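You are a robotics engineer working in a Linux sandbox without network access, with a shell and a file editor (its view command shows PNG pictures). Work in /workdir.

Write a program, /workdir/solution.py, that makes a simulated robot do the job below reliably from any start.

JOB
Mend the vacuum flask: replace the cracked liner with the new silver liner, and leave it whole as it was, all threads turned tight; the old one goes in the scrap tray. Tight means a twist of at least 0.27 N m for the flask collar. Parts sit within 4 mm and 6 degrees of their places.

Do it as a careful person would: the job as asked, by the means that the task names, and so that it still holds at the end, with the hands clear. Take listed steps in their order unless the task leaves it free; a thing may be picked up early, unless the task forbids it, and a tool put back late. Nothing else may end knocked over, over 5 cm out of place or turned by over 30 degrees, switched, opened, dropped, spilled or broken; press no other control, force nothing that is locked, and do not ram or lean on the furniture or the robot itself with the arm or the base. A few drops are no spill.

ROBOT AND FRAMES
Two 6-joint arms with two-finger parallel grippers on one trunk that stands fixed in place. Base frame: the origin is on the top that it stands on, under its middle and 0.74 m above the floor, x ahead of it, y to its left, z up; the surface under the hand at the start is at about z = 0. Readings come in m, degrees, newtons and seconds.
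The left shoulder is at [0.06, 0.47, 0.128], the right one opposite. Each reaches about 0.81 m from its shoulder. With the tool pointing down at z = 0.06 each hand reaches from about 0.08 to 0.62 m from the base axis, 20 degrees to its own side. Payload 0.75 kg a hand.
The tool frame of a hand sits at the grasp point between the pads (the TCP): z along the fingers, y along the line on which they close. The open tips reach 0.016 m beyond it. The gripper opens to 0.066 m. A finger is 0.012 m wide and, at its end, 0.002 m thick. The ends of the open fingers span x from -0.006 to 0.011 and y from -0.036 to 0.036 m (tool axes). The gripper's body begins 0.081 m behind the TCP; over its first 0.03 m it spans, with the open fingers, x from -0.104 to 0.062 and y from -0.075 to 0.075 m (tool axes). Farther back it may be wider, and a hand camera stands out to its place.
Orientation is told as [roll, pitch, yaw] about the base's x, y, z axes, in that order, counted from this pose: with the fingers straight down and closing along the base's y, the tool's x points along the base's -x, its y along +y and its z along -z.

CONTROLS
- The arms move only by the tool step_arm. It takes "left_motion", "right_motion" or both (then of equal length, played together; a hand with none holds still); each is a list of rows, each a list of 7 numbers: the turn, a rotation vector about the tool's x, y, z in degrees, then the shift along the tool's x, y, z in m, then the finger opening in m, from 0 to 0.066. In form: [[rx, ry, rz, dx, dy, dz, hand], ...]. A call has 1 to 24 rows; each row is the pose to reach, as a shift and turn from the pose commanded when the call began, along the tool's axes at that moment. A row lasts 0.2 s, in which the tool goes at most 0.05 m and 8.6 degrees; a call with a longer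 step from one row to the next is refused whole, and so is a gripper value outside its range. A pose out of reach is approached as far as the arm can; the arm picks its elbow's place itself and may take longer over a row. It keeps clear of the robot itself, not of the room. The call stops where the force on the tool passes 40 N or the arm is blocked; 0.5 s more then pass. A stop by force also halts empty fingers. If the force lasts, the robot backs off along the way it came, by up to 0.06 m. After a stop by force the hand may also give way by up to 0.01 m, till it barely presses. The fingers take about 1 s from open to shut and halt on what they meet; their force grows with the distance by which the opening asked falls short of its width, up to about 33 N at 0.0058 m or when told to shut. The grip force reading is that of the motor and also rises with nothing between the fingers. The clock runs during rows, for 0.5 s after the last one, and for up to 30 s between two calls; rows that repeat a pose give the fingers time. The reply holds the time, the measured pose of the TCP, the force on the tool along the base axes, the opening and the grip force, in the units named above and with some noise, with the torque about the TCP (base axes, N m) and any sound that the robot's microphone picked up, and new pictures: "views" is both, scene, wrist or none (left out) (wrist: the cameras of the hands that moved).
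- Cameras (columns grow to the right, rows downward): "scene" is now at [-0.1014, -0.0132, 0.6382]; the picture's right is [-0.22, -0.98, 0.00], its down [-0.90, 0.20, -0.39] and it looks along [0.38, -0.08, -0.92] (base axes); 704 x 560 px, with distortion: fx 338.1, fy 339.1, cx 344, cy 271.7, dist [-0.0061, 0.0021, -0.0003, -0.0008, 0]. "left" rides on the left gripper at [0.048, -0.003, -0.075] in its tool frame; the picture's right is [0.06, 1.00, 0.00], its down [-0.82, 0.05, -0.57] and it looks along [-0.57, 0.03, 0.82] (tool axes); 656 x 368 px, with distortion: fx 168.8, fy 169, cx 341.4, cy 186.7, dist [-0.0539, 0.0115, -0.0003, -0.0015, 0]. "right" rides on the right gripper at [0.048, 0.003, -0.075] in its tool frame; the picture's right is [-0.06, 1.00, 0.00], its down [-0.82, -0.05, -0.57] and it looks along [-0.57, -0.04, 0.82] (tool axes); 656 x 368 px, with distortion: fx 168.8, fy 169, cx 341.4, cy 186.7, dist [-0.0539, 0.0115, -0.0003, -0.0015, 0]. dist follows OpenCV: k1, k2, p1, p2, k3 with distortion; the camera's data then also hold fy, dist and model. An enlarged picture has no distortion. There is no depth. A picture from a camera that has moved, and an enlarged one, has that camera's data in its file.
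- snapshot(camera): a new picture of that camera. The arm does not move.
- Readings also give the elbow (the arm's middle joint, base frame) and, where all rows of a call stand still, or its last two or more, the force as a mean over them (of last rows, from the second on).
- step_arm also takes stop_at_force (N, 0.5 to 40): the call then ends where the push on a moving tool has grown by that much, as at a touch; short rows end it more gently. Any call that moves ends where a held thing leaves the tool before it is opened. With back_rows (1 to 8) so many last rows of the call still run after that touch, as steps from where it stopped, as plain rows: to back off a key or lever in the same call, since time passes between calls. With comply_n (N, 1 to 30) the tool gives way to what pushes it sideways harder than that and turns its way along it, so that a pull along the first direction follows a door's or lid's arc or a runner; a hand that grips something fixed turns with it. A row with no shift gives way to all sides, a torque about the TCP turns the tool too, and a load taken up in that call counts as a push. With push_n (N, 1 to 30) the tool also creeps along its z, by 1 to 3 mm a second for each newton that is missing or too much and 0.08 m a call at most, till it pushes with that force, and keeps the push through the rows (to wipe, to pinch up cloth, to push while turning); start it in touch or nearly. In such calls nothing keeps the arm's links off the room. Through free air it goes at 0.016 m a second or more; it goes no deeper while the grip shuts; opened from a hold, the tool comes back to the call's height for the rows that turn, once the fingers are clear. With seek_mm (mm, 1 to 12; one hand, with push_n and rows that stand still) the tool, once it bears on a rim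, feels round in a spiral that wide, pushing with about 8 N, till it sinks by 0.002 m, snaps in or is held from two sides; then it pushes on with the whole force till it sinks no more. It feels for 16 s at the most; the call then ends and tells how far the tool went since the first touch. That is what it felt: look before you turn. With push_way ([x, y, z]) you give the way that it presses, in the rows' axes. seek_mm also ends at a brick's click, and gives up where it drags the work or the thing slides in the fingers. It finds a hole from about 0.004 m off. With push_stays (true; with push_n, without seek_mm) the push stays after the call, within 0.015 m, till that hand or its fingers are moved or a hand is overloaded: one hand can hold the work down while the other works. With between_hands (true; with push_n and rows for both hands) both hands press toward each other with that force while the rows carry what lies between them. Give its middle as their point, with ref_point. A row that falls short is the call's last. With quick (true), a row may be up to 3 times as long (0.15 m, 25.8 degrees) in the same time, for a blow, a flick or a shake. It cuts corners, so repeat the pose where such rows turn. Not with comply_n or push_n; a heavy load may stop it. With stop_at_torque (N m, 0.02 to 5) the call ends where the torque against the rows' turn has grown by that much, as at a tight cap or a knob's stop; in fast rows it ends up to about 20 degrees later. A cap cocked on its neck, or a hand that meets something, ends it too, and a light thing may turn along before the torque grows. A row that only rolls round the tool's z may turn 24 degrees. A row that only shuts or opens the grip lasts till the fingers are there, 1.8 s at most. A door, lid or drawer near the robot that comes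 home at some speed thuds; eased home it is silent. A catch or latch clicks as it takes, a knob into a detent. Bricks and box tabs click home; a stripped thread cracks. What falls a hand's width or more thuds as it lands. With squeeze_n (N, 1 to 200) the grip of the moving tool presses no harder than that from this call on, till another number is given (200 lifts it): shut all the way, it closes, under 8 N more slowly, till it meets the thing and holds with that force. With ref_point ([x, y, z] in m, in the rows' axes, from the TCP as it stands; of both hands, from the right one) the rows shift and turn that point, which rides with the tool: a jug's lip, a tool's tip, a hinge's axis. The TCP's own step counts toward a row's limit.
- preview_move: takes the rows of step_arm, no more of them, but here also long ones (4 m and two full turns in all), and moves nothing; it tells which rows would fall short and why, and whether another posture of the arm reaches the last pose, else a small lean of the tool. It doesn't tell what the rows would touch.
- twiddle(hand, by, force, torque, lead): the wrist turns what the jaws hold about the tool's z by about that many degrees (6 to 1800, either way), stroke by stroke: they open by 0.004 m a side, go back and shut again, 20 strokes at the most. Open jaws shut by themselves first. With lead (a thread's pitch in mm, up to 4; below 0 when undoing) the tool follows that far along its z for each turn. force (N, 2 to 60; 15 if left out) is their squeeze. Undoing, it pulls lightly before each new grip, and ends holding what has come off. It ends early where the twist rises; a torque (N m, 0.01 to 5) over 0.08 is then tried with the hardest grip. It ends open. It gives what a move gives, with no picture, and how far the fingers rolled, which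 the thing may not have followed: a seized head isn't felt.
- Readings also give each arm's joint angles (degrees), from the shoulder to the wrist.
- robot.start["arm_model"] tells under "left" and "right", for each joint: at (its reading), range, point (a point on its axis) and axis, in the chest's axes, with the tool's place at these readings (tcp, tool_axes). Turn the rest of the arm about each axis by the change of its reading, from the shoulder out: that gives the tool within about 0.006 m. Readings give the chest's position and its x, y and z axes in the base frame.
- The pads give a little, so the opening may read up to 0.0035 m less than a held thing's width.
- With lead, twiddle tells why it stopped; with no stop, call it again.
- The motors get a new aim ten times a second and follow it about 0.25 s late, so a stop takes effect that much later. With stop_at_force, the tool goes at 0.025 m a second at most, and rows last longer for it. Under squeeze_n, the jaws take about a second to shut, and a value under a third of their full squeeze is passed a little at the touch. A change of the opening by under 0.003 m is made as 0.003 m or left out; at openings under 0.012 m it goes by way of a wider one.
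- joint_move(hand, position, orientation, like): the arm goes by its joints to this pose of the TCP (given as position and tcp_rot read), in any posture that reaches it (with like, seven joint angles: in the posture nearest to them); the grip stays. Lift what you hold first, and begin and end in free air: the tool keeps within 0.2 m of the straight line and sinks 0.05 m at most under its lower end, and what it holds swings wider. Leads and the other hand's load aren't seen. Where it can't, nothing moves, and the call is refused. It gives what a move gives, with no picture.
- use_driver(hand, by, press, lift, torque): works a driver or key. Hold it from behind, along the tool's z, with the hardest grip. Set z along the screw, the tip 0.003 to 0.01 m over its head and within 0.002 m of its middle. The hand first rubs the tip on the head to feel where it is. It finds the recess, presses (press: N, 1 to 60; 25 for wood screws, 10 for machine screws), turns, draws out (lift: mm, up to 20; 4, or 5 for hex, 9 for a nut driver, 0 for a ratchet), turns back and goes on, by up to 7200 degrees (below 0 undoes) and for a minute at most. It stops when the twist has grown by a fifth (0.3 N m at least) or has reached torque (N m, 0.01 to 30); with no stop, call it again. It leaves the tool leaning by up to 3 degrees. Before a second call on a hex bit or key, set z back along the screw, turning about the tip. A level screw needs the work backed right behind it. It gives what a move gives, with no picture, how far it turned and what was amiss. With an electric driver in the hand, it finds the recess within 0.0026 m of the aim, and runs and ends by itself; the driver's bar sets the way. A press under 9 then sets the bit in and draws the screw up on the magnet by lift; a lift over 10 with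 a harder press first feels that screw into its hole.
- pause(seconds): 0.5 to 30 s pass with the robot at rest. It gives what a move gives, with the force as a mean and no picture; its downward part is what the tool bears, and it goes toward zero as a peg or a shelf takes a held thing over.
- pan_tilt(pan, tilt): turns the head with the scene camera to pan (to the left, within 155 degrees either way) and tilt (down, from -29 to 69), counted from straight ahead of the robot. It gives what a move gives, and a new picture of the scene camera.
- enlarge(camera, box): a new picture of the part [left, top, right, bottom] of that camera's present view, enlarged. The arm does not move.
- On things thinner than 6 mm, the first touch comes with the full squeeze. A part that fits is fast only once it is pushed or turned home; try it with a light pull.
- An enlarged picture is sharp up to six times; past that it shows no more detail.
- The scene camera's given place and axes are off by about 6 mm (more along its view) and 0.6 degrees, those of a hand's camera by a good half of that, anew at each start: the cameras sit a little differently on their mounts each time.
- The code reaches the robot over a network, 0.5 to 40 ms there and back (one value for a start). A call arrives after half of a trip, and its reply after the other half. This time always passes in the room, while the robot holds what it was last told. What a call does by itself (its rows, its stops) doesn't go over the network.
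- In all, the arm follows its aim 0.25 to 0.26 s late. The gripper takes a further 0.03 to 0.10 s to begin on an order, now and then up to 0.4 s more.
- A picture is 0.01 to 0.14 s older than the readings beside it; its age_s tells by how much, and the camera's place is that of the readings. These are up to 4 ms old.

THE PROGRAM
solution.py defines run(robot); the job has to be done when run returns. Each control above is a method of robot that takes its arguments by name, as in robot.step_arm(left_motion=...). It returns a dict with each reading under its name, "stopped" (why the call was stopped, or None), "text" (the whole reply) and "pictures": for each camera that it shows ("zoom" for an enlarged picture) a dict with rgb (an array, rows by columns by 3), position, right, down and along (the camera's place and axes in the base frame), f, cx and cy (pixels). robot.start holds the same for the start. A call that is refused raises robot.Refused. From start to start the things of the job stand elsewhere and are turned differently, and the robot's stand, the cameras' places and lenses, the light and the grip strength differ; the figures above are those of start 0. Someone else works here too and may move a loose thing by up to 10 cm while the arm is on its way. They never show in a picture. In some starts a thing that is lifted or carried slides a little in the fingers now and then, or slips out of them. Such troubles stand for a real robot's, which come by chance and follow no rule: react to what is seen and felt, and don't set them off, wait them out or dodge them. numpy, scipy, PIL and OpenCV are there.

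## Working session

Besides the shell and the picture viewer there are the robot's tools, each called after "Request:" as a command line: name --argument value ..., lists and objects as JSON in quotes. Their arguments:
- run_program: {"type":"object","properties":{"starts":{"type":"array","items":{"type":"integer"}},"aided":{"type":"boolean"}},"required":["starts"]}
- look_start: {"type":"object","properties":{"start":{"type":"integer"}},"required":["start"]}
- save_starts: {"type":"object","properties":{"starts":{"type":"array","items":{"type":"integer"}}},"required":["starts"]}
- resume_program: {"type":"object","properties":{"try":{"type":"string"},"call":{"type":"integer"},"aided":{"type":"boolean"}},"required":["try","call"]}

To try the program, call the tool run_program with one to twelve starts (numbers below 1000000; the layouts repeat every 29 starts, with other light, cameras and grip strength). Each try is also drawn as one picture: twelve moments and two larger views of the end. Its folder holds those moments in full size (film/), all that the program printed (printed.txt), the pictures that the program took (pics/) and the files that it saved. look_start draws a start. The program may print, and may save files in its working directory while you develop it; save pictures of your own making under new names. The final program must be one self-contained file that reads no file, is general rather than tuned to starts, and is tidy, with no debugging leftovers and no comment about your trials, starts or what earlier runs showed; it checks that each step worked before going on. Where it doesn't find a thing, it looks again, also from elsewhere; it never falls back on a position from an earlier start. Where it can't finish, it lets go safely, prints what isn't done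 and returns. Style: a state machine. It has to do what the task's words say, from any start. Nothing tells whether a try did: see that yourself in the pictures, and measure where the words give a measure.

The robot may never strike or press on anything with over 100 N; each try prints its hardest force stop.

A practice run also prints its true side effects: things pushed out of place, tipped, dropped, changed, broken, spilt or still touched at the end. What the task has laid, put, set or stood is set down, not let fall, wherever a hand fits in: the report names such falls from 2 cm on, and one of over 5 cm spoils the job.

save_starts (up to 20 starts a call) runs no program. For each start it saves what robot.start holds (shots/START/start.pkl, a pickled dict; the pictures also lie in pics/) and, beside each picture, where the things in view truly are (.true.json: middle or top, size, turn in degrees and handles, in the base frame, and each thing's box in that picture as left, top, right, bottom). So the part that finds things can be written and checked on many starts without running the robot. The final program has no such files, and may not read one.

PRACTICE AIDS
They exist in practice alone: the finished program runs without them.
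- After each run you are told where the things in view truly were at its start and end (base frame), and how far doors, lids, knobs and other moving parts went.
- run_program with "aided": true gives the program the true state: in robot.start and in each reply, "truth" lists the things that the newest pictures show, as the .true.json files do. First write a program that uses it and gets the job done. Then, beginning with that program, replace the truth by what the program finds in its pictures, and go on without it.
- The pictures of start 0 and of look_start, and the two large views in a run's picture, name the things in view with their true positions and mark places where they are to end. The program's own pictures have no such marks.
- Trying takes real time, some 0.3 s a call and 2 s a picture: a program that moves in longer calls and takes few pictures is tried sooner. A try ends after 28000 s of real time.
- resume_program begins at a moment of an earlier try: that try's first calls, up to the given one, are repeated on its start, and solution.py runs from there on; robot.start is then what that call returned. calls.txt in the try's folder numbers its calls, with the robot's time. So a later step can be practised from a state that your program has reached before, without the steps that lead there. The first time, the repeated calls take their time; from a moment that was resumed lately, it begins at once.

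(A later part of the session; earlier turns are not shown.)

```bash
cd /workdir; cat src/60_arm.py src/65_hand.py
```

```text
# --------------------------------------------------------------------------------------
# Driving the robot
# --------------------------------------------------------------------------------------

class Trouble(Exception):
    """A step did not go as it should."""


class Rig:
    """The robot with its newest readings."""

    def __init__(self, robot):
        self.robot = robot
        self.readings = robot.start

    def call(self, control, **arguments):
        try:
            reply = getattr(self.robot, control)(**arguments)
        except self.robot.Refused as refusal:
            raise Trouble(f"{control} was refused: {refusal}") from refusal
        if "left_position" in reply:
            self.readings = reply
        return reply

    def look(self, pan, tilt):
        return View(self.call("pan_tilt", pan=float(pan), tilt=float(tilt))["pictures"]["scene"])

    def zoom(self, camera, view, points):
        """An enlarged picture of the part of a camera's view that holds these points; of all of it for None."""
        size = np.array([view.width, view.height], float)
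        pixels = np.array([0 * size, size]) if points is None else view.project(points)
        low, high = np.clip(pixels.min(0), 0, size), np.clip(pixels.max(0), 0, size)
        half = size / 2 * np.clip(np.max((high - low) / size), 0.17, 1.0)
        middle = np.clip((low + high) / 2, half, size - half)
        box = [int(round(v)) for v in (*(middle - half), *(middle + half))]
        return View(self.call("enlarge", camera=camera, box=box)["pictures"]["zoom"])


def tightness(gaps):
    """A cost that rises from 0 at a roomy gap to 1 at none."""
    return (np.maximum(ROOMY - gaps, 0) / ROOMY) ** 2


def ball_gaps(centres, radii, other_centres, other_radii):
    """The least gap between two sets of balls, for each of a row of such sets."""
    squares = (np.sum(centres ** 2, -1)[..., None] + np.sum(other_centres ** 2, -1)[:, None]
               - 2 * centres @ other_centres.transpose(0, 2, 1))
    return np.min(np.sqrt(np.maximum(squares, 0)) - radii[:, None] - other_radii, axis=(1, 2))


def way_length(corners):
    return float(np.sum(np.linalg.norm(np.diff(corners, axis=0) * [1, 1, 1, 0.5, 0.5, 0.3], axis=1)))


def densely(corners, step):
    """Postures along a way, about step degrees apart."""
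    legs = [np.linspace(a, b, 2 + int(way_length([a, b]) / step))[1:] for a, b in zip(corners, corners[1:])]
    return np.concatenate([[corners[0]], *legs])


def is_posture(posture):
    return not np.isnan(posture).any()


ROOMY, TOO_CLOSE, BLOCKED = 0.035, 0.006, 1e6


class Arm:
    """One arm: planned and straight moves, its grip and its camera.

    Postures are joint readings.  drive turns them into the poses that the robot reads and is told,
    link into the true ones.  Each joint hangs back from its aim by sag and sticks within play to
    either side of that; both are learnt on the move.
    """
    SAG = np.array([0.0, -1.25, -0.25, 0.0, 0.0, 0.0])
    PLAY = np.array([0.18, 0.95, 0.4, 0.15, 0.2, 0.15])
    STILL = np.array([0.03, 0.04, 0.04, 0.08, 0.08, 0.2])
    OFFSET_SPREAD = np.array([1.0, 1.0, 1.3, 2.0, 1.5, 3.0])
    ROW_SHIFT, ROW_TURN, MOST_ROWS = 0.040, 8.0, 24

    def __init__(self, rig, side, room):
        self.rig, self.side, self.room, self.other = rig, side, room, None
        self.drive, self.link = Linkage(side), Linkage(side)
        self.aim = self.posture
        self.sag, self.play, self.ways = self.SAG.copy(), self.PLAY.copy(), np.zeros(6)
        self.opening = OPEN
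        self.load = None
        self.camera = View(rig.robot.start["pictures"][side]).seen_from(*self.read_pose)
        self.camera_offset = np.zeros(3)

    # ---- readings

    def reading(self, name):
        return np.array(self.rig.readings[f"{self.side}_{name}"], float)

    @property
    def read_pose(self):
        rotation = Rotation.from_euler("xyz", self.reading("tcp_rot"), degrees=True)
        return self.reading("position"), rotation.as_matrix() @ FINGERS_DOWN

    @property
    def posture(self):
        coarse = self.drive.posture_of(self.reading("joint angles"))
        fine = self.drive.solve(*self.read_pose, coarse, slack=20)
        return fine if np.abs(fine - coarse).max() < 2 else coarse

    @property
    def position(self):
        return self.link.chain(self.posture)[2]

    @property
    def axes(self):
        return self.link.chain(self.posture)[3]

    @property
    def gap(self):
        return float(self.reading("finger_gap"))

    def in_tool(self, pose):
        return Pose((pose.foot - self.position) @ self.axes, pose.axis @ self.axes)

    def from_tool(self, pose):
        return Pose(self.position + self.axes @ pose.foot, self.axes @ pose.axis)

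    def calibrate(self, sightings, place):
        """Find the joints' offsets that make (posture, pose in tool axes) sightings agree on one upright
        thing that stands near place; gives the misfit that is left, in standard deviations."""
        postures = np.array([posture for posture, _ in sightings])
        seen = np.array([[pose.at(FLASK.touch), pose.axis] for _, pose in sightings])

        def misfits(offsets):
            _, _, position, axes = self.drive.chain(postures + offsets)
            points, ups = np.einsum("nij,nkj->kni", axes, seen)
            points = points + position - place - UP * FLASK.touch
            middle = points.mean(0) * [1, 1, 0]
            return np.concatenate([np.ravel((points - middle) / 0.0005), np.ravel(ups[:, :2] / 0.004),
                                   middle / 0.006, offsets / self.OFFSET_SPREAD])

        self.link.offsets = least_squares(misfits, self.link.offsets).x
        return float(np.sqrt(np.mean(misfits(self.link.offsets) ** 2)))

    # ---- planning

    def clearance(self, postures, without=(), working=False):
        """For each posture, how far the arm stays from everything; working fingers may near the bench."""
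        if len(postures) > 1000:
            return np.concatenate([self.clearance(half, without, working) for half in np.array_split(postures, 2)])
        centres, radii = self.link.balls(postures, OPEN, self.load)
        hand = len(LINK_RADII) + len(GRIPPER)
        gaps = centres[..., 2] - radii
        gaps[:, hand:] = ROOMY if working else 2 * gaps[:, hand:]
        gaps = np.minimum(gaps, self.room.distance(centres, without) - radii).min(-1)
        body = slice(len(LINK_RADII) + 2, None)
        gaps = np.minimum(gaps, ball_gaps(centres[:, body], radii[body], centres[:, :9], radii[:9]) + 0.02)
        if "other arm" in without:
            return gaps
        other = self.other
        return np.minimum(gaps, ball_gaps(centres, radii, *other.link.balls(other.posture, other.gap, other.load)))

    def postures_for(self, positions, axes, shifts):
        """For each tool pose, a row of postures: the one for it and those for these shifts from it."""
        first = self.link.solve(positions, axes)
        return np.stack([first] + [self.link.solve(positions + shift, axes, first) for shift in shifts], -2)

    def strain(self, postures, without=()):
        """For each row of postures, how near it comes to obstacles and joint limits; inf where it cannot be."""
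        able = np.all(np.abs(postures - postures[..., :1, :])[..., :5] < 50, (-1, -2))
        rows = postures[able]
        spare = np.minimum(np.minimum(rows - LOWEST, HIGHEST - rows).min(-1), np.abs(rows[..., 4])).min(-1)
        gaps = self.clearance(rows.reshape(-1, 6), without, working=True).reshape(rows.shape[:2]).min(-1)
        costs = np.full(able.shape, np.inf)
        costs[able] = np.where(gaps > TOO_CLOSE, 2 * tightness(gaps) + tightness(0.002 * spare), np.inf)
        return costs

    def hindrance(self, way):
        """A way's length plus a cost for its tight places; over BLOCKED if it is not free."""
        gaps = self.clearance(densely(way, 2.0))
        free = gaps.min() > min(TOO_CLOSE, gaps[0] - 0.003, gaps[-1] - 0.003)
        return way_length(way) + 100 * np.sum(tightness(gaps)) + (0 if free else BLOCKED)

    def plain_ways(self, start, goal):
        """The straight way, and those on which the tool rises and the arm is drawn in or stretched out."""

        def shifted(posture, height, reach=(0.0, 1.0)):
            _, wrist, position, axes = self.link.chain(posture)
            radius = norm((wrist - self.link.shoulder)[:2])
            shift = heading(posture[0]) * (np.clip(radius, *reach) - radius) + UP * max(height - position[2], 0)
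            return self.link.solve(position + shift, axes, posture, slack=3)

        ways = [[start, goal]]
        for height in (0.0, 0.1, 0.15, 0.2, 0.24, 0.27, 0.3, 0.34, 0.38, 0.42, 0.46):
            first, last = ([p for p in [shifted(end, height)] if is_posture(p)] for end in (start, goal))
            for reach in ((0.0, 1.0), (0.0, 0.38), (0.0, 0.3), (0.0, 0.22), (0.36, 0.36)):
                middle = [shifted(end, height, reach) for end in (start, goal)]
                if is_posture(middle):
                    ways += [[start, *first, *middle, *last, goal], [start, *middle, goal]]
                    ways += [[start, *first, middle[0], *last, goal], [start, *first, middle[1], *last, goal]]
        return ways

    def route(self, goal):
        """The corners of a short and roomy way to a posture; if no plain way is free, the best is bent till it is."""
        best, lowest = None, np.inf
        for way in sorted(self.plain_ways(self.posture, goal), key=way_length):
            if way_length(way) < lowest and (cost := self.hindrance(way)) < lowest:
                best, lowest = way, cost
        if lowest > BLOCKED:
            best, chance = densely(best, way_length(best) / 6 + 1), np.random.default_rng(0)
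            for _ in range(600):
                bump = np.exp(-((np.arange(len(best) - 2) - chance.uniform(-1, len(best) - 2)) / chance.uniform(0.6, 3)) ** 2)
                way = best.copy()
                way[1:-1] = np.clip(way[1:-1] + np.outer(bump, chance.normal(0, [6, 6, 8, 4, 8, 6])), LOWEST, HIGHEST)
                if (cost := self.hindrance(way)) < lowest:
                    best, lowest = way, cost
        if lowest > BLOCKED:
            raise Trouble(f"the {self.side} arm finds no free way")
        return best

    # ---- moving

    def send(self, aims, **options):
        """Play postures as rows, and keep track of what the arm was last told."""
        _, _, origin, frame = self.drive.chain(self.aim)
        _, _, positions, axes = self.drive.chain(aims)
        rows = [[*rotvec_of(frame.T @ a), *(p - origin) @ frame, self.opening] for p, a in zip(positions, axes)]
        reply = self.rig.call("step_arm", **{f"{self.side}_motion": np.round(rows, 6).tolist()}, **options)
        self.aim = self.posture if reply["stopped"] else aims[-1]
        if reply["stopped"]:
            raise Trouble(f"the {self.side} arm was {reply['stopped']}")
        return reply

    def follow(self, corners, pace=1.0, free=True):
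        """Go along postures, taking up each joint's play; free tells that nothing should be touched."""
        start, aim = self.posture, self.aim.copy()
        aim[3:] = start[3:] + np.clip(aim[3:] - start[3:], -1, 1)
        anchor, aims, ways = start, [self.aim], np.zeros(6)
        for posture in densely(corners, 1.0):
            way = np.sign(posture - anchor) * (np.abs(posture - anchor) > self.STILL)
            aim = np.where(way == 0, aim, posture + (self.sag + way * self.play) * self.burden(posture))
            anchor, ways = np.where(way == 0, anchor, posture), np.where(way == 0, ways, way)
            aims.append(aim)
        self.play_out(np.array(aims), pace)
        if free:
            lag = (self.aim - self.posture) / self.burden(self.posture)
            miss = np.clip(lag - self.sag - ways * self.play, -1, 1) * (ways != 0)
            turned_back = (ways * self.ways < 0) & (np.abs(corners[-1] - start).max() < 15)
            self.sag += miss * np.where(turned_back, 0.35, 0.7)
            self.play = np.clip(self.play + 0.35 * miss * ways * turned_back, 0.4 * self.PLAY, 1.8 * self.PLAY)
        self.ways = np.where(ways == 0, self.ways, ways)

    @staticmethod
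    def burden(posture):
        """The shoulder's sag and play grow as the arm stretches out."""
        lever = UPPER_ARM * np.sin(np.radians(posture[1])) + FOREARM * np.sin(np.radians(posture[1] + posture[2]))
        return np.array([1, max(lever / 0.44, 0.4), 1, 1, 1, 1])

    def easy_aim(self, posture):
        """The aim with which the arm rests in a posture and pushes no way."""
        return posture + self.sag * self.burden(posture)

    def play_out(self, aims, pace):
        """Play a run of aims, starting gently and easing into its end."""
        _, _, positions, axes = self.drive.chain(aims)
        turns = np.degrees(Rotation.from_matrix(axes[1:] @ axes[:-1].transpose(0, 2, 1)).magnitude())
        shifts = np.linalg.norm(np.diff(positions, axis=0), axis=1)
        effort = np.cumsum([0, *np.maximum(shifts / self.ROW_SHIFT, turns / self.ROW_TURN) / pace + 1e-6])
        cruise = max(int(np.ceil(effort[-1] - 1.25)), 0)
        shares = np.cumsum([0.5] + [1.0] * cruise + [0.5, 0.2, 0.05])
        rows = np.stack([np.interp(shares / shares[-1] * effort[-1], effort, joint) for joint in aims.T], -1)
        for batch in np.array_split(rows, int(np.ceil(len(rows) / self.MOST_ROWS))):
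            self.send(batch)

    def line(self, position, axes):
        """Postures along the straight line to a pose."""
        start, frame = self.position, self.axes
        rotation = rotvec_of(axes @ frame.T)
        postures = [self.posture]
        for share in np.linspace(0, 1, 2 + int(max(norm(position - start) / 0.006, norm(rotation) / 2)))[1:]:
            postures.append(self.link.solve(start + (position - start) * share, turn(rotation * share) @ frame,
                                            postures[-1], slack=4))
            if not np.abs(postures[-1] - postures[-2]).max() < 45:
                raise Trouble(f"the {self.side} arm cannot reach there")
        return postures

    def slide(self, position, axes=None, within=0.002, pace=0.5):
        """Move straight through free air, and correct till the tool is within that of the place sideways."""
        axes = self.axes if axes is None else axes
        for _ in range(10):
            if (norm((position - self.position) * [1, 1, 0.5]) <= within
                    and norm(rotvec_of(axes @ self.axes.T)) <= 0.4 + 200 * within):
                return
            self.follow(self.line(position, axes), pace)
        if norm(position - self.position) > within + 0.003:
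            raise Trouble(f"the {self.side} arm is held up")

    def approach(self, position, axes, shift=np.zeros(3), within=0.003):
        """Go by a planned way to a place that lies shift away from a pose."""
        goal = self.link.solve(position + shift, axes, np.nan_to_num(self.link.solve(position, axes, slack=4)), slack=4)
        if not is_posture(goal):
            raise Trouble(f"the {self.side} arm cannot reach there")
        self.follow(self.route(goal), 1.0 if self.load is None else 0.6)
        self.slide(position + shift, axes, within)

    def feel(self, position, axes=None, step=0.004, give=0.004):
        """Move straight in short steps till the tool is there or stays give behind; tells how far it fell short.

        Near its shoulder the arm is stiffer: there the steps are shorter, and a firm push ends them sooner."""
        axes, start = self.axes if axes is None else axes, self.position
        way = unit(position - start)
        softness = np.clip(norm((start - self.link.shoulder)[:2]) / 0.33, 0.6, 1) ** 2
        targets = list(np.linspace(start, position, 1 + int(np.ceil(norm(position - start) / (step * softness))))[1:])
        lead = 0.0
        while targets:
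            self.follow(self.line(targets[0] + way * lead, axes), 0.25, free=False)
            lag, push = np.dot(targets[0] - self.position, way), -self.reading("ft_force") @ way
            if lag <= give * (softness if push > 12 else 1):
                targets.pop(0)
            elif push < 7 and not lead:
                # With so little push it is only the joints' play that holds the tool back.
                lead = min(lag - 0.001, 0.006)
            else:
                break
        return float(np.dot(position - self.position, way))

    def twist_aims(self, angle, advance):
        """The first and last aim of a roll about the tool's axis in which the arm yields to a thread."""
        goal = self.line(self.position + self.axes[:, 2] * advance, self.axes)[-1]
        goal[5] = np.clip(goal[5] + angle, LOWEST[5], HIGHEST[5])
        return self.easy_aim(self.posture), self.easy_aim(goal)

    def twist(self, angle, advance=0.0):
        self.play_out(densely([self.aim, *self.twist_aims(angle, advance)], 1.0), 1.0)

    def twist_against(self, limit, angle, step, advance=0.0):
        """Roll clockwise step by step till the torque reaches a limit; gives the highest torque."""
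        gap, peak = self.gap, 0.0
        for aim in np.linspace(*self.twist_aims(angle, advance), 1 + int(np.ceil(angle / step)))[1:]:
            self.send(np.linspace(self.aim, aim, 3)[1:])
            peak = max(peak, -self.reading("moment") @ self.axes[:, 2])
            if peak >= limit or self.gap < gap - 0.002:
                break
        return peak

    def lean_on(self, distance):
        """Put the aim that much farther along the tool's axis, wherever the tool is held up."""
        _, _, position, axes = self.drive.chain(self.aim)
        goal = self.drive.solve(position + self.axes[:, 2] * distance, axes, self.aim, slack=4)
        if not is_posture(goal):
            raise Trouble(f"the {self.side} arm cannot reach there")
        return self.send(np.linspace(self.aim, goal, 3)[1:])

    def relax(self):
        """Take the aim back to where the arm is, so that it presses on nothing."""
        self.play_out(np.array([self.aim, self.easy_aim(self.posture)]), 0.25)

    def take_over(self):
        """Give the arm an aim that is known exactly."""
        self.aim = self.posture
        self.rig.call("joint_move", hand=self.side, position=self.reading("position").tolist(),
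                      orientation=self.reading("tcp_rot").tolist(), like=self.reading("joint angles").tolist())

    def grip(self, opening, squeeze=200):
        self.opening = float(opening)
        self.send(self.aim[None], squeeze_n=squeeze)
        return self.gap

    # ---- seeing

    def look(self, points):
        """An enlarged view of these points from where the hand's camera truly is."""
        view = self.rig.zoom(self.side, self.camera.carried_to(self.position, self.axes), points)
        view = view.seen_from(*self.read_pose).carried_to(self.position + self.axes @ self.camera_offset, self.axes)
        hide_fingers(view, self.position, self.axes, self.gap)
        return view

    def find_own_camera(self):
        """Learn from the fingertips where the camera really sits; tells whether they showed clearly."""
        view = self.rig.zoom(self.side, self.camera, lattice((-0.02, 0.02), (-0.045, 0.045), [TIP]))
        offset, clearness = find_camera_offset(view.seen_from(*self.read_pose), self.gap)
        if clearness > 0.1:
            self.camera_offset = offset
        return clearness > 0.1


# --------------------------------------------------------------------------------------
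# Handling the parts
# --------------------------------------------------------------------------------------

PAD = 0.008
YAWS = np.arange(0.0, 360.0, 15.0)
LEANS = np.arange(0.0, 91.0, 15.0)[:, None]


def hand_on(part, pose, yaw, lean):
    """Tool position and axes with the pads on a part; yaw and lean count as if it stood upright."""
    axes = swing(UP, pose.axis) @ tool_axes(yaw, lean)
    return pose.at(part.touch) - axes @ [*part.aside, PAD], axes


def stand_off(part, axis, axes, margin):
    """The shift back along the tool that takes the fingertips from a part to margin clear of it."""
    cosine = np.clip(-axes[..., 2] @ axis, 0, 1)
    beyond = (part.shape.top - part.touch) * cosine + part.shape.radius * np.sqrt(1 - cosine ** 2)
    return -axes[..., 2] * (beyond + TIP - PAD + margin)[..., None]


def hand_on_handle(foot, handle, lean):
    return foot + heading(handle) * (HANDLE_REACH - 0.006) + UP * 0.085, tool_axes(handle + 180, lean)


def realigned(pose, height, axis):
    """A pose turned to another axis about its point at this height."""
    return Pose(pose.at(height) - axis * height, axis)


class Hand(Arm):
    """An arm that takes round parts and puts them in place; hold is the held part's pose in tool axes."""

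    def __init__(self, rig, side, room):
        super().__init__(rig, side, room)
        self.part = self.hold = None

    def costs(self, positions, axes, shifts, without):
        postures = self.postures_for(positions, axes, shifts)
        detour = np.nan_to_num(np.abs(postures[..., 0, 3:] - self.posture[3:]).sum(-1))
        return self.strain(postures, without) + 0.0003 * detour

    def grasp_costs(self, part, pose, yaws, leans, rise, without):
        """How hard it is to hold a part in each of these ways and raise it, or to put it there."""
        positions, axes = hand_on(part, pose, yaws, leans)
        positions = np.where(np.abs(axes[..., 2, 1:2]) < 0.15, positions, np.nan)
        return self.costs(positions, axes, [stand_off(part, pose.axis, axes, 0.025), UP * rise], without) + leans / 150

    def taking_costs(self, part, pose, yaws, leans, rise, without):
        """Likewise for taking it: the arm is least sure along its reach, so a snug grasp should close across that."""
        positions, axes = hand_on(part, pose, yaws, leans)
        along_reach = np.sum((positions - self.link.shoulder) * axes[..., 1], -1)
        return self.grasp_costs(part, pose, yaws, leans, rise, without) + (0.015 * along_reach / (part.opening - part.width)) ** 2

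    def best_grasp(self, part, pose, leans, rise, without):
        """The easiest yaw and lean at which to take a part."""
        yaws = bearing(pose.axis) + YAWS
        costs = self.taking_costs(part, pose, yaws, leans, rise, without)
        if not np.isfinite(costs.min()):
            raise Trouble(f"the {self.side} arm cannot get at the {part.name}")
        lean, yaw = least(costs)
        return yaws[yaw], leans[lean, 0]

    def rest(self):
        position = np.array([0.28, -0.42 * self.link.mirror, 0.34])
        if norm(position - self.position) > 0.03 or angle_between(self.axes[:, 2], -UP) > 10:
            self.approach(position, tool_axes(0.0), within=0.015)

    def withdraw(self, distance):
        self.slide(self.position - self.axes[:, 2] * distance, within=0.004, pace=0.3)

    # ---- taking

    def reach_for(self, part, pose, yaw, lean, locate):
        """Bring the open fingers round a part, aiming by what locate(hand, reach) sees; gives its pose."""
        position, axes = hand_on(part, pose, yaw, lean)
        self.approach(position, axes, stand_off(part, pose.axis, axes, 0.03))
        for reach in (0.025, 0.008, 0.008, 0.008):
            before, pose = pose, locate(self, reach)
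            position, axes = hand_on(part, pose, yaw, lean)
            self.slide(position + stand_off(part, pose.axis, axes, 0.008), axes, within=0.001)
            if reach < 0.01 and norm(pose.at(part.touch) - before.at(part.touch)) < 0.003:
                break
        else:
            raise Trouble(f"the {part.name} does not keep still")
        if part.opening != self.opening:
            self.grip(part.opening)
        if self.feel(position, axes, step=0.007) > 0.005:
            raise Trouble(f"the fingers met something on their way round the {part.name}")
        return pose

    def close_on(self, part, pose):
        if abs(self.grip(0.0, part.squeeze) - part.width) > part.give:
            self.grip(part.opening)
            raise Trouble(f"the fingers did not close on the {part.name}")
        self.part, self.hold = part, self.in_tool(pose)
        self.load = balls_of(part.shape, self.hold)

    @property
    def holding(self):
        return self.part is not None and abs(self.gap - self.part.width) <= self.part.give

    def check_hold(self):
        """Look how the part sits in the fingers, unless it is squashed out of shape; gives its pose."""
        part, guess = self.part, self.from_tool(self.hold)
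        if not self.holding:
            raise Trouble(f"the {part.name} has left the fingers")
        if part is SEAL_ACROSS:
            return guess
        view = self.look(envelope(part.shape, guess, 0.012))
        for reach, lean in ((0.005, 4.0), (0.012, 12.0)):
            fit = fit_shape(view, part.shape, guess, reach, lean, reach + 0.001)
            unmoved = norm(fit.pose.foot - guess.foot) < 0.003 and angle_between(fit.pose.axis, guess.axis) < 3
            if fit.support > (GLIMPSED if unmoved else SEEN):
                self.hold = self.in_tool(fit.pose)
                return fit.pose
        raise Trouble(f"the {part.name} does not show in the fingers")

    # ---- putting

    def poses_to_put(self, target, turns):
        """Tool poses that bring the held part to target, turned about its axis by these angles."""
        axes = swing(UP, target.axis) @ about(2, turns) @ swing(self.axes @ self.hold.axis, UP) @ self.axes
        return target.foot - axes @ self.hold.foot, axes

    def bring_over(self, target, depth, turns=YAWS, without=()):
        """Carry the held part to just over the way, depth long, into its place."""
        positions, axes = self.poses_to_put(target, np.asarray(turns, float))
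        above = target.axis * (depth + 0.02)
        costs = self.costs(positions, axes, [above, stand_off(self.part, target.axis, axes, 0.015)], without)
        if not np.isfinite(costs.min()):
            raise Trouble(f"the {self.side} arm cannot put the {self.part.name} there")
        self.approach(positions[least(costs)], axes[least(costs)], above)
        self.check_hold()

    def lower(self, target, depth, within=0.0007):
        """Feel the held part down by depth into its place, and tell how far it stays short of that."""
        position, axes = self.poses_to_put(target, 0.0)
        self.slide(position + target.axis * (depth + 0.005), axes, within)
        stages = [(depth - 0.02, 0.004, 0.004), (0.01, 0.008, 0.006)] if depth > 0.04 else []
        for height, step, give in stages + [(-0.002, 0.004, 0.004)]:
            if self.feel(position + target.axis * height, axes, step, give) > give:
                break
        return float(np.dot(self.position - position, target.axis))

    def set_down(self, spot, turns=YAWS, depth=0.0, without=()):
        """Stand the held part on a spot and let it go; gives its pose."""
        self.bring_over(Pose(spot, UP), depth, turns, without)
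        if self.lower(Pose(spot, UP), depth, within=0.003) > 0.008:
            raise Trouble(f"the {self.part.name} does not come down on its place")
        return realigned(self.leave(), 0.0, UP)

    def let_go(self):
        self.relax()
        self.grip(self.part.opening if self.part else OPEN)
        self.part = self.hold = self.load = None

    def leave(self):
        """Let the part go and draw the fingers off it; gives the pose in which it was left."""
        part, pose = self.part, self.from_tool(self.hold)
        self.let_go()
        self.feel(self.position + stand_off(part, pose.axis, self.axes, 0.012), step=0.008, give=0.01)
        if self.opening != OPEN:
            self.grip(OPEN)
        return pose

    def press(self, point, axes, gap, force):
        """Press the fingertips down on a point till it clicks home or pushes back with this force."""
        position = point - axes @ [0.003, 0, TIP]
        self.approach(position, axes, -0.02 * axes[:, 2])
        self.grip(gap)
        self.slide(position - 0.006 * axes[:, 2], axes, within=0.001)
        for _ in range(18):
            if "snap" in self.lean_on(0.003)["text"] or norm(self.reading("ft_force")) > force:
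                break
        self.relax()
        self.feel(position - 0.02 * axes[:, 2], step=0.02, give=0.02)
        self.grip(OPEN)
```

```bash
cd /workdir; cat src/70_plan.py src/50_survey.py src/45_room.py src/30_parts.py
```

```text
# --------------------------------------------------------------------------------------
# Laying out the work
# --------------------------------------------------------------------------------------

# Where the flask stands while it is worked on, the bearing of its handle there, and how far from the
# middle of the tray, along its length, the cracked liner is to stand.
Station = namedtuple("Station", "foot handle scrap")
HANDLE_LEANS = np.array([50.0, 60.0, 70.0])


def bench_spots(room, radius, without):
    """Spots on the bench that have room for a thing of this radius, and how tight each is."""
    spots = bench_lattice(room, 0.02, radius + 0.025)
    gaps = room.distance(spots + UP * 0.015, without) - radius
    return spots[gaps > 0.015], tightness(gaps[gaps > 0.015] - 0.015)


def scrap_spot(room, offset):
    return Pose(room.tray.middle + heading(room.tray.yaw) * offset + UP * TRAY_FLOOR, UP)


def in_the_way(spots, flask, foot, handle):
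    """How much things at these spots hinder the flask on its way to foot, and the arm that holds it there."""
    lane = np.concatenate([np.linspace(flask, foot, 8), np.linspace(foot, foot + heading(handle) * 0.35, 12)])
    return np.minimum(tightness(np.linalg.norm(spots[..., None, :2] - lane[:, :2], axis=-1).min(-1) - 0.115), 4)


def handle_costs(hand, feet, handles, without):
    """For each of the leans, how hard it is to take the handle of a flask that stands like this."""
    positions, axes = hand_on_handle(feet[..., None, :], handles[..., None], HANDLE_LEANS)
    return hand.strain(hand.postures_for(positions, axes, [-0.06 * axes[..., 2]]), without)


def plan_station(room, worker, steadier):
    """The station at which both arms work most freely."""
    without = ["flask", "other arm", NEW_LINER]
    feet, costs = bench_spots(room, 0.05, without)
    postures = worker.postures_for(feet + UP * 0.175, tool_axes(bearing(feet - worker.link.shoulder)), [UP * 0.16])
    rolled = np.repeat(postures[:, :1], 5, 1)
    rolled[..., 5] = [-144, -72, 0, 72, 144]
    costs += worker.strain(np.concatenate([postures, rolled], 1), without) + np.linalg.norm(feet - room.flask.foot, axis=1)
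    costs += np.where(np.linalg.norm(feet - steadier.link.shoulder, axis=1) < 0.68, 0, np.inf)
    feet, costs = feet[np.argsort(costs)[:80]], np.sort(costs)[:80]
    toward = bearing(steadier.link.shoulder - feet)
    costs += steadier.grasp_costs(OLD_LINER, Pose(feet[:, None, None] + UP * OLD_LINER.seat, UP),
                                  toward[:, None, None] + [165, 180, 195], LEANS[:5], OLD_LINER.depth + 0.025,
                                  without).min((1, 2))
    handles = toward[:, None] + np.arange(-40, 41, 10)
    liner = room.loose[NEW_LINER].foot
    costs = costs[:, None] + [[0.2 * min(in_the_way(liner, room.flask.foot, foot, handle), 1) for handle in row]
                              for foot, row in zip(feet, handles)]
    plans = []
    for offset in (-0.05, 0.05):
        scrap = Solid.post(scrap_spot(room, offset), OLD_LINER.shape.radius + 0.01, OLD_LINER.shape.top)
        room.planned = [scrap]
        total = costs + handle_costs(steadier, feet[:, None], handles, without).min(-1)
        total += 2 * tightness(scrap.distance(feet + UP * 0.1) - 0.09)[:, None]
        plans.append((total.min(), Station(feet[least(total)[0]], handles[least(total)], offset)))
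    room.planned = []
    cost, station = min(plans, key=lambda plan: plan[0])
    if not np.isfinite(cost):
        raise Trouble("there is no place where both arms can work on the flask")
    return station


def plan_carry(hands, part, pose, spots, unfit, turn, without):
    """The easiest hand, yaw, lean and spot for moving a part; a turn of None leaves its heading free."""
    yaws, plans = bearing(pose.axis) + YAWS, []
    for hand in hands:
        taking = hand.taking_costs(part, pose, yaws, LEANS, 0.04, without)
        setting = hand.grasp_costs(part, Pose(spots[:, None, None], UP), YAWS[::2] if turn is None else yaws + turn,
                                   LEANS, 0.04, without)
        total = taking + (setting.min(-1, keepdims=True) if turn is None else setting) + unfit[:, None, None]
        spot, lean, yaw = least(total)
        plans.append((total.min(), hand, yaws[yaw], LEANS[lean, 0], spots[spot]))
    cost, *plan = min(plans, key=lambda entry: entry[0])
    if not np.isfinite(cost):
        raise Trouble(f"neither arm can move the {part.name}")
    return plan


def plan_views(hand, flask, count):
    """Tool poses, as unlike as can be, from which the hand's camera shows the flask."""
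    yaws, leans = lattice(YAWS, [0.0, 20.0, 40.0, 60.0]).T
    axes = tool_axes(yaws, leans)
    positions = flask.foot + UP * (FLASK.shape.top - leans[:, None] / 1000) - axes[..., 2] * 0.09
    postures = hand.postures_for(positions, axes, [])
    costs = hand.strain(postures)
    if not np.isfinite(costs.min()):
        raise Trouble(f"the {hand.side} arm cannot get a view of the flask")
    wrists = np.nan_to_num(postures[:, 0, 3:]) * [1, 2, 0.6]
    chosen = [np.argmin(costs + leans / 100 + np.linalg.norm(wrists - wrists.mean(0), axis=1) / 500)]
    while len(chosen) < count:
        apart = np.linalg.norm(wrists[:, None] - wrists[chosen], axis=-1).min(1)
        chosen.append(np.argmin(3 * costs - np.minimum(apart, 90) / 100 + 0.001 * np.linalg.norm(wrists - wrists[chosen[-1]], axis=1)))
    return list(zip(positions[chosen], axes[chosen]))


def plan_overviews(hand):
    """Tool poses high over the bench from which the hand's camera takes in the part of it round that arm."""
    bearings = np.arange(-135.0, 136.0, 45.0)
    bearings = bearings[hand.room.from_bench_edge(hand.link.shoulder + heading(bearings) * 0.4) > 0]
    positions, axes = hand.link.shoulder + heading(bearings) * 0.33 + UP * 0.2, tool_axes(bearings, -5.0)
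    able = np.isfinite(hand.strain(hand.postures_for(positions, axes, [])))
    return list(zip(positions[able], axes[able]))


# --------------------------------------------------------------------------------------
# Finding things in a wide picture of the bench
# --------------------------------------------------------------------------------------

BENCH_CHROMA = np.array([-0.19, -0.19])


def rectangle(size, spacing):
    """Points along the sides of a level rectangle, with their outward ways."""
    points, outward = [], []
    for k, way in enumerate(heading(a) for a in (0, 90, 180, 270)):
        depth, length = size[k % 2], size[1 - k % 2]
        for along in np.linspace(-0.42, 0.42, max(int(length / spacing), 3)) * length:
            points.append(way * depth / 2 + np.cross(UP, way) * along)
            outward.append(way)
    return np.array(points), np.array(outward)


def placed(points, places):
    """Points of a thing's own frame at each of the places (x, y, yaw)."""
    return points @ about(2, places[:, 2]).transpose(0, 2, 1) + (places * [1, 1, 0])[:, None]


def bench_lattice(room, spacing, margin):
    """Evenly spread spots that lie at least margin inside the bench's edge."""
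    spots = lattice(*[np.arange(-0.66, 0.67, spacing)] * 2, [0.0])
    return spots[room.from_bench_edge(spots) > margin]


def solid_corners(solid):
    ring = np.array([heading(a) for a in range(0, 360, 30)]) * solid.radius
    return (lattice(*[(-1, 1)] * 3)[:, None] * solid.half + ring).reshape(-1, 3) @ solid.axes.T + solid.middle


class Survey:
    """Reads one wide view, leaving the arms out of it; zoom(points) gives an enlarged view of these points."""

    def __init__(self, view, zoom, room, arms):
        self.view, self.zoom, self.room = view, zoom, room
        for arm in arms:
            centres, radii = arm.link.balls(arm.posture, arm.gap, arm.load)
            for centre, radius in zip(centres[0], radii):
                if view.depth(centre) > 0.1 and centre[2] > 0.2:
                    view.hide(centre + unit(lattice(*[(-1, -0.4, 0.4, 1)] * 3)) * (radius + 0.012))
        self.tints = chroma(view.blurred(1.0))
        spots = (bench_lattice(room, 0.02, 0.0) if room.bench
                 else lattice(np.linspace(0.0, 0.26, 20), np.linspace(-0.36, 0.36, 50), [0.0]))
        pixels = view.project(spots)
        tints = sample(self.tints, pixels[view.shows(pixels)])
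        tints = tints[np.linalg.norm(tints - BENCH_CHROMA, axis=-1) < 0.17]
        self.bench_tint = np.median(tints, 0) if len(tints) else BENCH_CHROMA
        view.cast = self.bench_tint - BENCH_CHROMA
        self.bench = self.tinted((0, 0), 0.075)

    def tinted(self, offset, width):
        """How near each pixel's tint is to the bench's plus an offset."""
        return np.exp(-(np.linalg.norm(self.tints - self.bench_tint - offset, axis=-1) / width) ** 4).astype(np.float32)

    def contrast(self, image, inner, outer):
        """For each row of point pairs, how much stronger an image is at the inner than at the outer points."""
        inner, outer = self.view.project(inner), self.view.project(outer)
        seen = self.view.shows(inner) & self.view.shows(outer)
        return np.sum((sample(image, inner) - sample(image, outer)) * seen, -1) / (0.5 * seen.sum(-1) + 0.5 * seen.shape[-1])

    def find_bench(self):
        points, outward = rectangle(BENCH_SIZE, 0.02)
        green = self.tinted((0, 0), 0.13)

        def score(places, level):
            gap = max(0.016 / 2 ** level, 0.005)
            inner, outer = (self.view.project(placed(points + outward * gap * s, places)) for s in (-1, 1))
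            step = np.log(self.view.sample(inner) + 10) - np.log(self.view.sample(outer) + 10)
            change = np.maximum(step.mean(-1), 3 * step.std(-1))
            return np.mean(sample(green, inner) * np.minimum(change / 0.2, 1) * self.view.shows(inner) * self.view.shows(outer), -1)

        place, quality = climb(score, np.zeros(3), [0.02, 0.02, 3], (16, 8, 3), 4)
        return Patch(at_height(place, 0), place[2]) if quality > 0.2 else None

    def find_walls(self, bench):
        """A wall stands along each side of the bench beyond which the wall's paint shows."""
        paint = (self.tints[..., 0] < self.bench_tint[0] + 0.03).astype(np.float32)
        points, outward = rectangle(BENCH_SIZE + 0.12, 0.02)
        walls = []
        for side in range(4):
            way = heading(bench.yaw + 90 * side)
            row = points[outward @ heading(90 * side) > 0.5] @ turn(UP * bench.yaw).T + bench.middle
            pixels = self.view.project(row)
            seen = self.view.shows(pixels) & (sample(self.view.blurred(1.0), pixels).min(-1) < 120)
            foot = bench.middle + way * (BENCH_SIZE[side % 2] / 2 + 0.02)
            beyond_robot = np.dot(foot, way) > 0.25 and np.max(np.array([SHOULDER, SHOULDER * [1, -1, 1]]) @ way) < foot @ way
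            if beyond_robot and (seen.sum() < 4 or sample(paint, pixels[seen]).mean() > 0.6):
                walls.append(Solid.box(foot + way * 0.5 - UP, bench.yaw + 90 * side, 1.0, 4.0, 3.0))
        return walls

    def on_bench(self, name, score, steps, turns, floor):
        """The place on the bench with the best score, if that passes floor."""
        room = self.room

        def kept_on(places, level):
            spots = places * [1, 1, 0]
            return score(places, level) * (room.from_bench_edge(spots) > 0) * (room.distance(spots + UP * 0.01, [name, *room.loose]) > 0.03)

        reach = np.abs(turn(UP * room.bench.yaw)[:2, :2]) @ BENCH_SIZE / 2
        place, quality = climb(kept_on, room.bench.middle * [1, 1, 0], steps, (*(reach / steps[:2]).astype(int), turns), 5)
        return Patch(at_height(place, 0), place[2]) if quality > floor else None

    def find_leaflet(self):
        """The leaflet, by the middle of its lower edge."""
        paper = self.tinted((0.2, 0.12), 0.16) * (self.view.blurred(1.0).mean(-1) > 70)
        paper = cv2.morphologyEx(paper.astype(np.float32), cv2.MORPH_CLOSE, np.ones((9, 9), np.uint8))
        rise = np.array([0, LEAFLET_SLANT, LEAFLET_HEIGHT])
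        points, outward = (p @ np.array([[1, 0, 0], unit(rise), [0, 0, 0]]) for p in rectangle((LEAFLET_WIDTH, norm(rise)), 0.035))

        def score(places, level):
            gap = max(0.03 / 2 ** level, 0.006)
            return self.contrast(paper, *(placed(points + rise / 2 + outward * gap * s, places) for s in (-1, 1)))

        return self.on_bench("leaflet", score, np.array([0.03, 0.03, 12]), 15, 0.35)

    def find_tray(self):
        grey = self.tinted((0.17, 0.21), 0.14)
        points, outward = rectangle(TRAY_SIZE, 0.022)

        def score(places, level):
            gap = max(0.018 / 2 ** level, 0.007)
            rim, ways = placed(points, places), placed(outward, places * [0, 0, 1])
            rim[..., 2] = TRAY_RIM * (np.sum((self.view.origin - rim) * ways, -1) < 0)
            return self.contrast(grey, rim - ways * gap, rim + ways * gap)

        return self.on_bench("tray", score, np.array([0.015, 0.015, 10]), 9, 0.35)

    def find_holder(self):
        brown = self.tinted((0.42, -0.15), 0.2)
        ring = np.array([heading(a) for a in range(0, 360, 20)])

        def score(places, level):
            return self.contrast(brown, placed(ring * 0.032 + UP * 0.025, places), placed(ring * 0.085, places))

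        return self.on_bench("holder", score, np.array([0.012, 0.012, 0]), 0, 0.5)

    def scan(self, shape, attitudes, without, count):
        """The likeliest poses, best first, of a round thing resting on the bench in one of these attitudes."""
        room, tile = self.room, 0.1
        step, blur = (0.004, 1.6) if len(attitudes) < 3 else (0.007, 2.4)
        shifts = lattice(*[np.arange(-tile / 2, tile / 2, step)] * 2, [0.0])
        found = []
        for middle in bench_lattice(room, tile, -tile / 2):
            free = shifts[(room.from_bench_edge(middle + shifts) > 0)
                          & (room.distance(middle + shifts + UP * 0.02, without) > 0.5 * shape.radius)]
            for attitude in attitudes if len(free) else ():
                line = outline_in(self.view, shape, Pose(middle + attitude.foot, attitude.axis), spacing=shape.radius / 5,
                                  whole=True)
                points = line.points + free[:, None]
                core = self.view.project(middle + free[:, None] + attitude.at(np.linspace(0.2, 1, 6)[:, None] * shape.top))
                scores = (agreement(self.view, line, self.view.project(points), blur)
                          * np.minimum(1.3 - sample(self.bench, core).mean(-1), 1))
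                found.append((scores.max(), Pose(middle + free[np.argmax(scores)] + attitude.foot, attitude.axis)))
        poses = []
        for score, pose in sorted(found, key=lambda entry: -entry[0]):
            if score > 0.1 and len(poses) < count and all(
                    norm(pose.at(shape.top / 2) - other.at(shape.top / 2)) > 0.04 or pose.axis @ other.axis < 0.5
                    for other in poses):
                poses.append(pose)
        return poses

    def guesses(self, shape, known, kinds, without):
        """Poses that are worth a closer look: the known one, then the likeliest in each kind of attitude."""
        if known is not None:
            yield known
        for attitudes in kinds:
            yield from self.scan(shape, attitudes, without, 3)

    def closer_look(self, shape, guess):
        """Fit a thing that rests on the bench in an enlarged view; gives the view, the fit, and its pose on the bench."""
        view = self.zoom(envelope(shape, guess, 0.05))
        view.cast = self.view.cast
        level, half = norm(guess.axis[:2]), shape.top / 2
        fit = fit_shape(view, shape, guess, 0.015, 1.0 + 5.0 * level, 0.01)
        axis = heading(bearing(fit.pose.axis)) * level + UP * guess.axis[2]
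        return view, fit, Pose(view.on_level(view.project(fit.pose.at(half)), guess.at(half)[2]) - axis * half, axis)

    def is_bare(self, spots, radius):
        """Whether bare bench shows all round each of these spots."""
        disc = lattice(*[np.linspace(-radius, radius, 9)] * 2, [0.0])
        pixels = self.view.project(spots[:, None] + disc[np.linalg.norm(disc, axis=1) <= radius * 1.01])
        return np.mean((sample(self.tinted((0, 0), 0.12), pixels) > 0.3) & self.view.shows(pixels), -1) > 0.93


def resting(shape, axis):
    """The attitude of a round thing that rests over the origin with its axis pointing this way."""
    return Pose(UP * shape.underhang(axis) - axis * [1, 1, 0] * shape.top / 2, axis)


def attitudes_of(part):
    """The ways in which a part can rest, likeliest kind first: standing, lying and upside down."""
    taper = np.tan(np.radians(COLLAR_TAPER if part is COLLAR else 0.0))
    kinds = [[UP], [unit(heading(a) - UP * taper) for a in range(0, 360, 15)], [-UP]]
    return [[resting(part.shape, axis) for axis in axes] for axes in kinds[:1 if part is SEAL else 3]]


def find_handle(view, pose, blockers):
    """The bearing at which the flask's handle shows best as a pale ridge, and how clearly it does."""
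    bearings = np.arange(0, 360, 1.0)
    bar = np.array([(0.052, 0.111), (0.062, 0.111), (0.072, 0.109), (0.081, 0.101), (0.084, 0.09), (0.084, 0.075),
                    (0.084, 0.06), (0.081, 0.045), (0.07, 0.036), (0.058, 0.035)])
    points = heading(bearings)[:, None] * bar[:, :1] + pose.at(bar[:, 1:])
    aside = unit(np.cross(np.gradient(points, axis=1), view.origin - points)) * HANDLE_RADIUS
    blur = max(0.0012 * view.f[0] / view.depth(pose.at(0.08)), 0.7)
    left, *inner, right = (view.sample(view.project(points + aside * s), blur) for s in (-1.7, -0.5, 0.5, 1.7))
    ridge = np.log((np.minimum(*inner).min(-1) + 10) / (np.maximum(left.min(-1), right.min(-1)) + 10))
    seen = view.shows(view.project(points))
    for shape, place in blockers:
        frame = swing(UP, place.axis)
        seen &= ~shape.hides((points.reshape(-1, 3) - place.foot) @ frame, (view.origin - place.foot) @ frame).reshape(seen.shape)
    scores = np.mean(np.clip(ridge / 0.3, -0.2, 1) * view.likeness(sum(inner) / 2, "cream") * seen, -1)
    scores = ndimage.gaussian_filter1d(scores, 1.5, mode="wrap")
    return float(bearings[np.argmax(scores)]), float(scores.max())


# A rectangle on the bench: its middle and the bearing of its length.
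Patch = namedtuple("Patch", "middle yaw")

BENCH_SIZE = np.array([0.7, 1.2])
TRAY_SIZE, TRAY_FLOOR, TRAY_RIM = np.array([0.230, 0.140]), 0.004, 0.040
HOLDER_SIZES = ((0.045, 0.040), (0.068, 0.004))
LEAFLET_WIDTH, LEAFLET_HEIGHT, LEAFLET_SLANT = 0.42, 0.265, 0.125
HANDLE_REACH, HANDLE_RADIUS = 0.084, 0.007
HANDLE_BALLS = ((0.055, 0.043), (0.076, 0.046), (0.078, 0.075), (0.076, 0.102), (0.055, 0.104))
MAST = Solid.post(Pose(np.zeros(3), unit([-0.2, 0, 0.56])), 0.028, 0.6)
ROBOT_BODY = [MAST, Solid.post(Pose(np.zeros(3), UP), 0.05, 0.02),
              *[solid for side in (1, -1) for solid in (
                  Solid.post(Pose(SHOULDER * [1, side, 0], UP), 0.105, 0.02),
                  Solid.post(Pose(SHOULDER * [1, side, 0], UP), 0.06, 0.15),
                  Solid.box(SHOULDER * [1, side, 0] - [0.13, 0, 0], 0, 0.14, 0.11, 0.07))]]


def flask_solids(pose, handle, top):
    return [Solid.post(pose, 0.042, min(top, 0.15)), Solid.post(pose, 0.030, top),
            Solid.box(pose.at(0.028) + heading(handle) * 0.065, handle, 0.054, 0.016, 0.09)]


def balls_of(shape, pose):
    """Balls that roughly fill a round part, down to its underside."""
    radius = min(shape.radius, shape.top / 2)
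    heights = np.linspace(radius, shape.top - radius, int(np.ceil(shape.top / radius)))
    if shape.top > 0.06:
        return np.array([[*pose.at(height), shape.radius] for height in heights])
    ring = heading(np.arange(0, 360, 60)) @ swing(UP, pose.axis).T * (shape.radius - radius / 2)
    return np.array([[*(pose.at(height) + way), radius / 2] for height in (radius / 2, shape.top - radius / 2) for way in ring])


class Room:
    """What is known to be where."""

    def __init__(self):
        self.bench = self.tray = self.holder = self.leaflet = self.flask = self.handle = None
        self.walls, self.planned = [], []
        self.inside = [OLD_LINER, SEAL, COLLAR, CORK, CUP]
        self.loose = {}

    def flask_top(self):
        return stacked(CASING, *self.inside).top

    def next_in_line(self):
        """The parts that could be the next to go into the flask."""
        return TOP_PARTS[len(self.inside) - 1:][:1] if self.inside else [NEW_LINER, OLD_LINER]

    def astray(self):
        """The parts whose place is not known."""
        return [part for part in PARTS.values() if part not in self.inside and part not in self.loose]

    def in_tray(self, part):
        middle = (self.loose[part].at(part.shape.top / 2) - self.tray.middle) @ turn(UP * self.tray.yaw)
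        return bool(np.all(np.abs(middle[:2]) < TRAY_SIZE / 2 - 0.01))

    def solids(self, without=()):
        """Every obstacle but the floor and the arms; without holds loose parts and names of things to leave out."""
        found = ROBOT_BODY + self.walls + self.planned
        found += [Solid.post(pose, part.shape.radius, part.shape.top)
                  for part, pose in self.loose.items() if part not in without]
        if self.flask and "flask" not in without:
            found += flask_solids(self.flask, self.handle, self.flask_top())
        if self.tray and "tray" not in without:
            found.append(Solid.box(*self.tray, *TRAY_SIZE, TRAY_RIM))
        if self.holder and "holder" not in without:
            found += [Solid.post(Pose(self.holder.middle, UP), *size) for size in HOLDER_SIZES]
        if self.leaflet and "leaflet" not in without:
            foot, yaw = self.leaflet
            back = heading(yaw + 90)
            slope = np.array([LEAFLET_SLANT, LEAFLET_HEIGHT])
            axes = turn(UP * yaw) @ turn([bearing(slope) - 90, 0, 0])
            found += [Solid(foot + axes[:, 2] * norm(slope) / 2 + axes[:, 1] * 0.01, axes,
                            np.array([LEAFLET_WIDTH, 0.02, norm(slope)]) / 2, 0.0),
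                      Solid.box(foot + back * (LEAFLET_SLANT + 0.02), yaw, LEAFLET_WIDTH, 0.1, 0.15)]
        return found

    def distance(self, points, without=()):
        return np.min([solid.distance(points) for solid in self.solids(without)], 0)

    def from_bench_edge(self, points):
        inward = BENCH_SIZE / 2 - np.abs((points - self.bench.middle) @ turn(UP * self.bench.yaw))[..., :2]
        return inward.min(-1)


# --------------------------------------------------------------------------------------
# The flask's parts
# --------------------------------------------------------------------------------------

def in_mm(colour, *corners):
    return colour, [(c[0] / 1000, c[1] / 1000, *c[2:]) for c in corners]


def liner_shape(colour, ledge):
    return Shape(in_mm(colour, (0, 0), (22, 0, 0.2), (29.1, 3.6, 0.2), (32, 14, 0), (32, 117, 0), (30.2, 130, 0),
                       (24.6, 142, ledge), (18, 142), (18, 176, 0.5), (14.3, 176, 0.5), (14.3, 146), (0, 146)))


CASING_SHAPE = Shape(in_mm("cream", (0, 0), (41, 0, 0.3), (41, 6, 0.2), (0, 6)),
                     in_mm("red", (0, 6), (39.9, 6), (39.9, 123, 0.3), (36.3, 123), (36.3, 135, 0.3),
                           (34.2, 135, 0.3), (34.2, 12), (0, 12)))
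COLLAR_SHAPE = Shape(in_mm("cream", (38, 0), (41.7, 0, 0.3), (41.7, 14, 0.3), (30, 47.3, 0.3), (24.3, 47.3),
                           (24.3, 67, 0.3), (19.2, 67, 0.3), (19.2, 44), (26.5, 44), (38, 12)))
CUP_SHAPE = Shape(in_mm("red", (25.5, 0), (28.8, 0, 0.3), (28.8, 46.4, 0.3), (0, 47), (0, 44), (25.5, 44)))
CORK_SHAPE = Shape(in_mm("cork", (0, 0), (12, 0, 0.3), (13.5, 16), (17.5, 16, 0.3), (17.5, 35, 0.3), (0, 36)))
SEAL_SHAPE = Shape(in_mm("orange", (18.55, 0, 0.3), (25.35, 0, 0.3), (25.35, 12, 0.3), (18.55, 12, 0.3)))

OPEN = 0.066

# seat: height of the part's underside in the flask; depth: how far it has to rise to come clear of that;
# touch: height over its underside at which the pads hold it; width: the fingers' gap on it, within give;
# aside: where its axis lies in tool x and y; opening: the gap on the way round it; squeeze in newtons.
Part = namedtuple("Part", "name shape seat depth touch width give aside opening squeeze",
                  defaults=(None, None, None, 0.004, (0.002, 0.0), OPEN, 200))
CASING = Part("casing", CASING_SHAPE, 0.0)
OLD_LINER = Part("cracked liner", liner_shape("tarnish", 0.3), 0.012, 0.123, 0.158, 0.0355)
NEW_LINER = Part("new liner", liner_shape(None, 1.0), 0.012, 0.123, 0.158, 0.0355)
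COLLAR = Part("collar", COLLAR_SHAPE, 0.123, 0.065, 0.060, 0.0485)
CORK = Part("cork", CORK_SHAPE, 0.172, 0.018, 0.033, 0.033)
CUP = Part("cup", CUP_SHAPE, 0.170, 0.038, 0.031, 0.057)

# The soft seal stays round only if it is held by its wall.  On the neck no finger fits inside it: there
# it is taken across, so lightly that it does not pinch the neck, and it flattens as it comes off.
SEAL = Part("seal", SEAL_SHAPE, 0.154, 0.034, 0.015, 0.006, 0.0035, (0.0035, 0.0224), 0.022, 12)
SEAL_ACROSS = SEAL._replace(touch=0.0085, width=0.039, give=0.014, aside=(0.003, 0.0), opening=OPEN, squeeze=3)
SEAL_LAP = 0.007

TOP_PARTS = [SEAL, COLLAR, CORK, CUP]
PARTS = {part.name: part for part in (OLD_LINER, NEW_LINER, *TOP_PARTS)}
THREAD_PITCH, THREAD_LENGTH, COLLAR_TAPER = 0.004, 0.008, 18.0


@lru_cache(maxsize=None)
def stacked(*parts):
    """The shape of these parts as they sit in the flask."""
    return Shape(*[piece for part in parts for piece in part.shape.raised(part.seat).pieces])


FLASK = CUP._replace(name="flask", shape=stacked(CASING, COLLAR, CUP), seat=0.0, touch=CUP.seat + CUP.touch)
```

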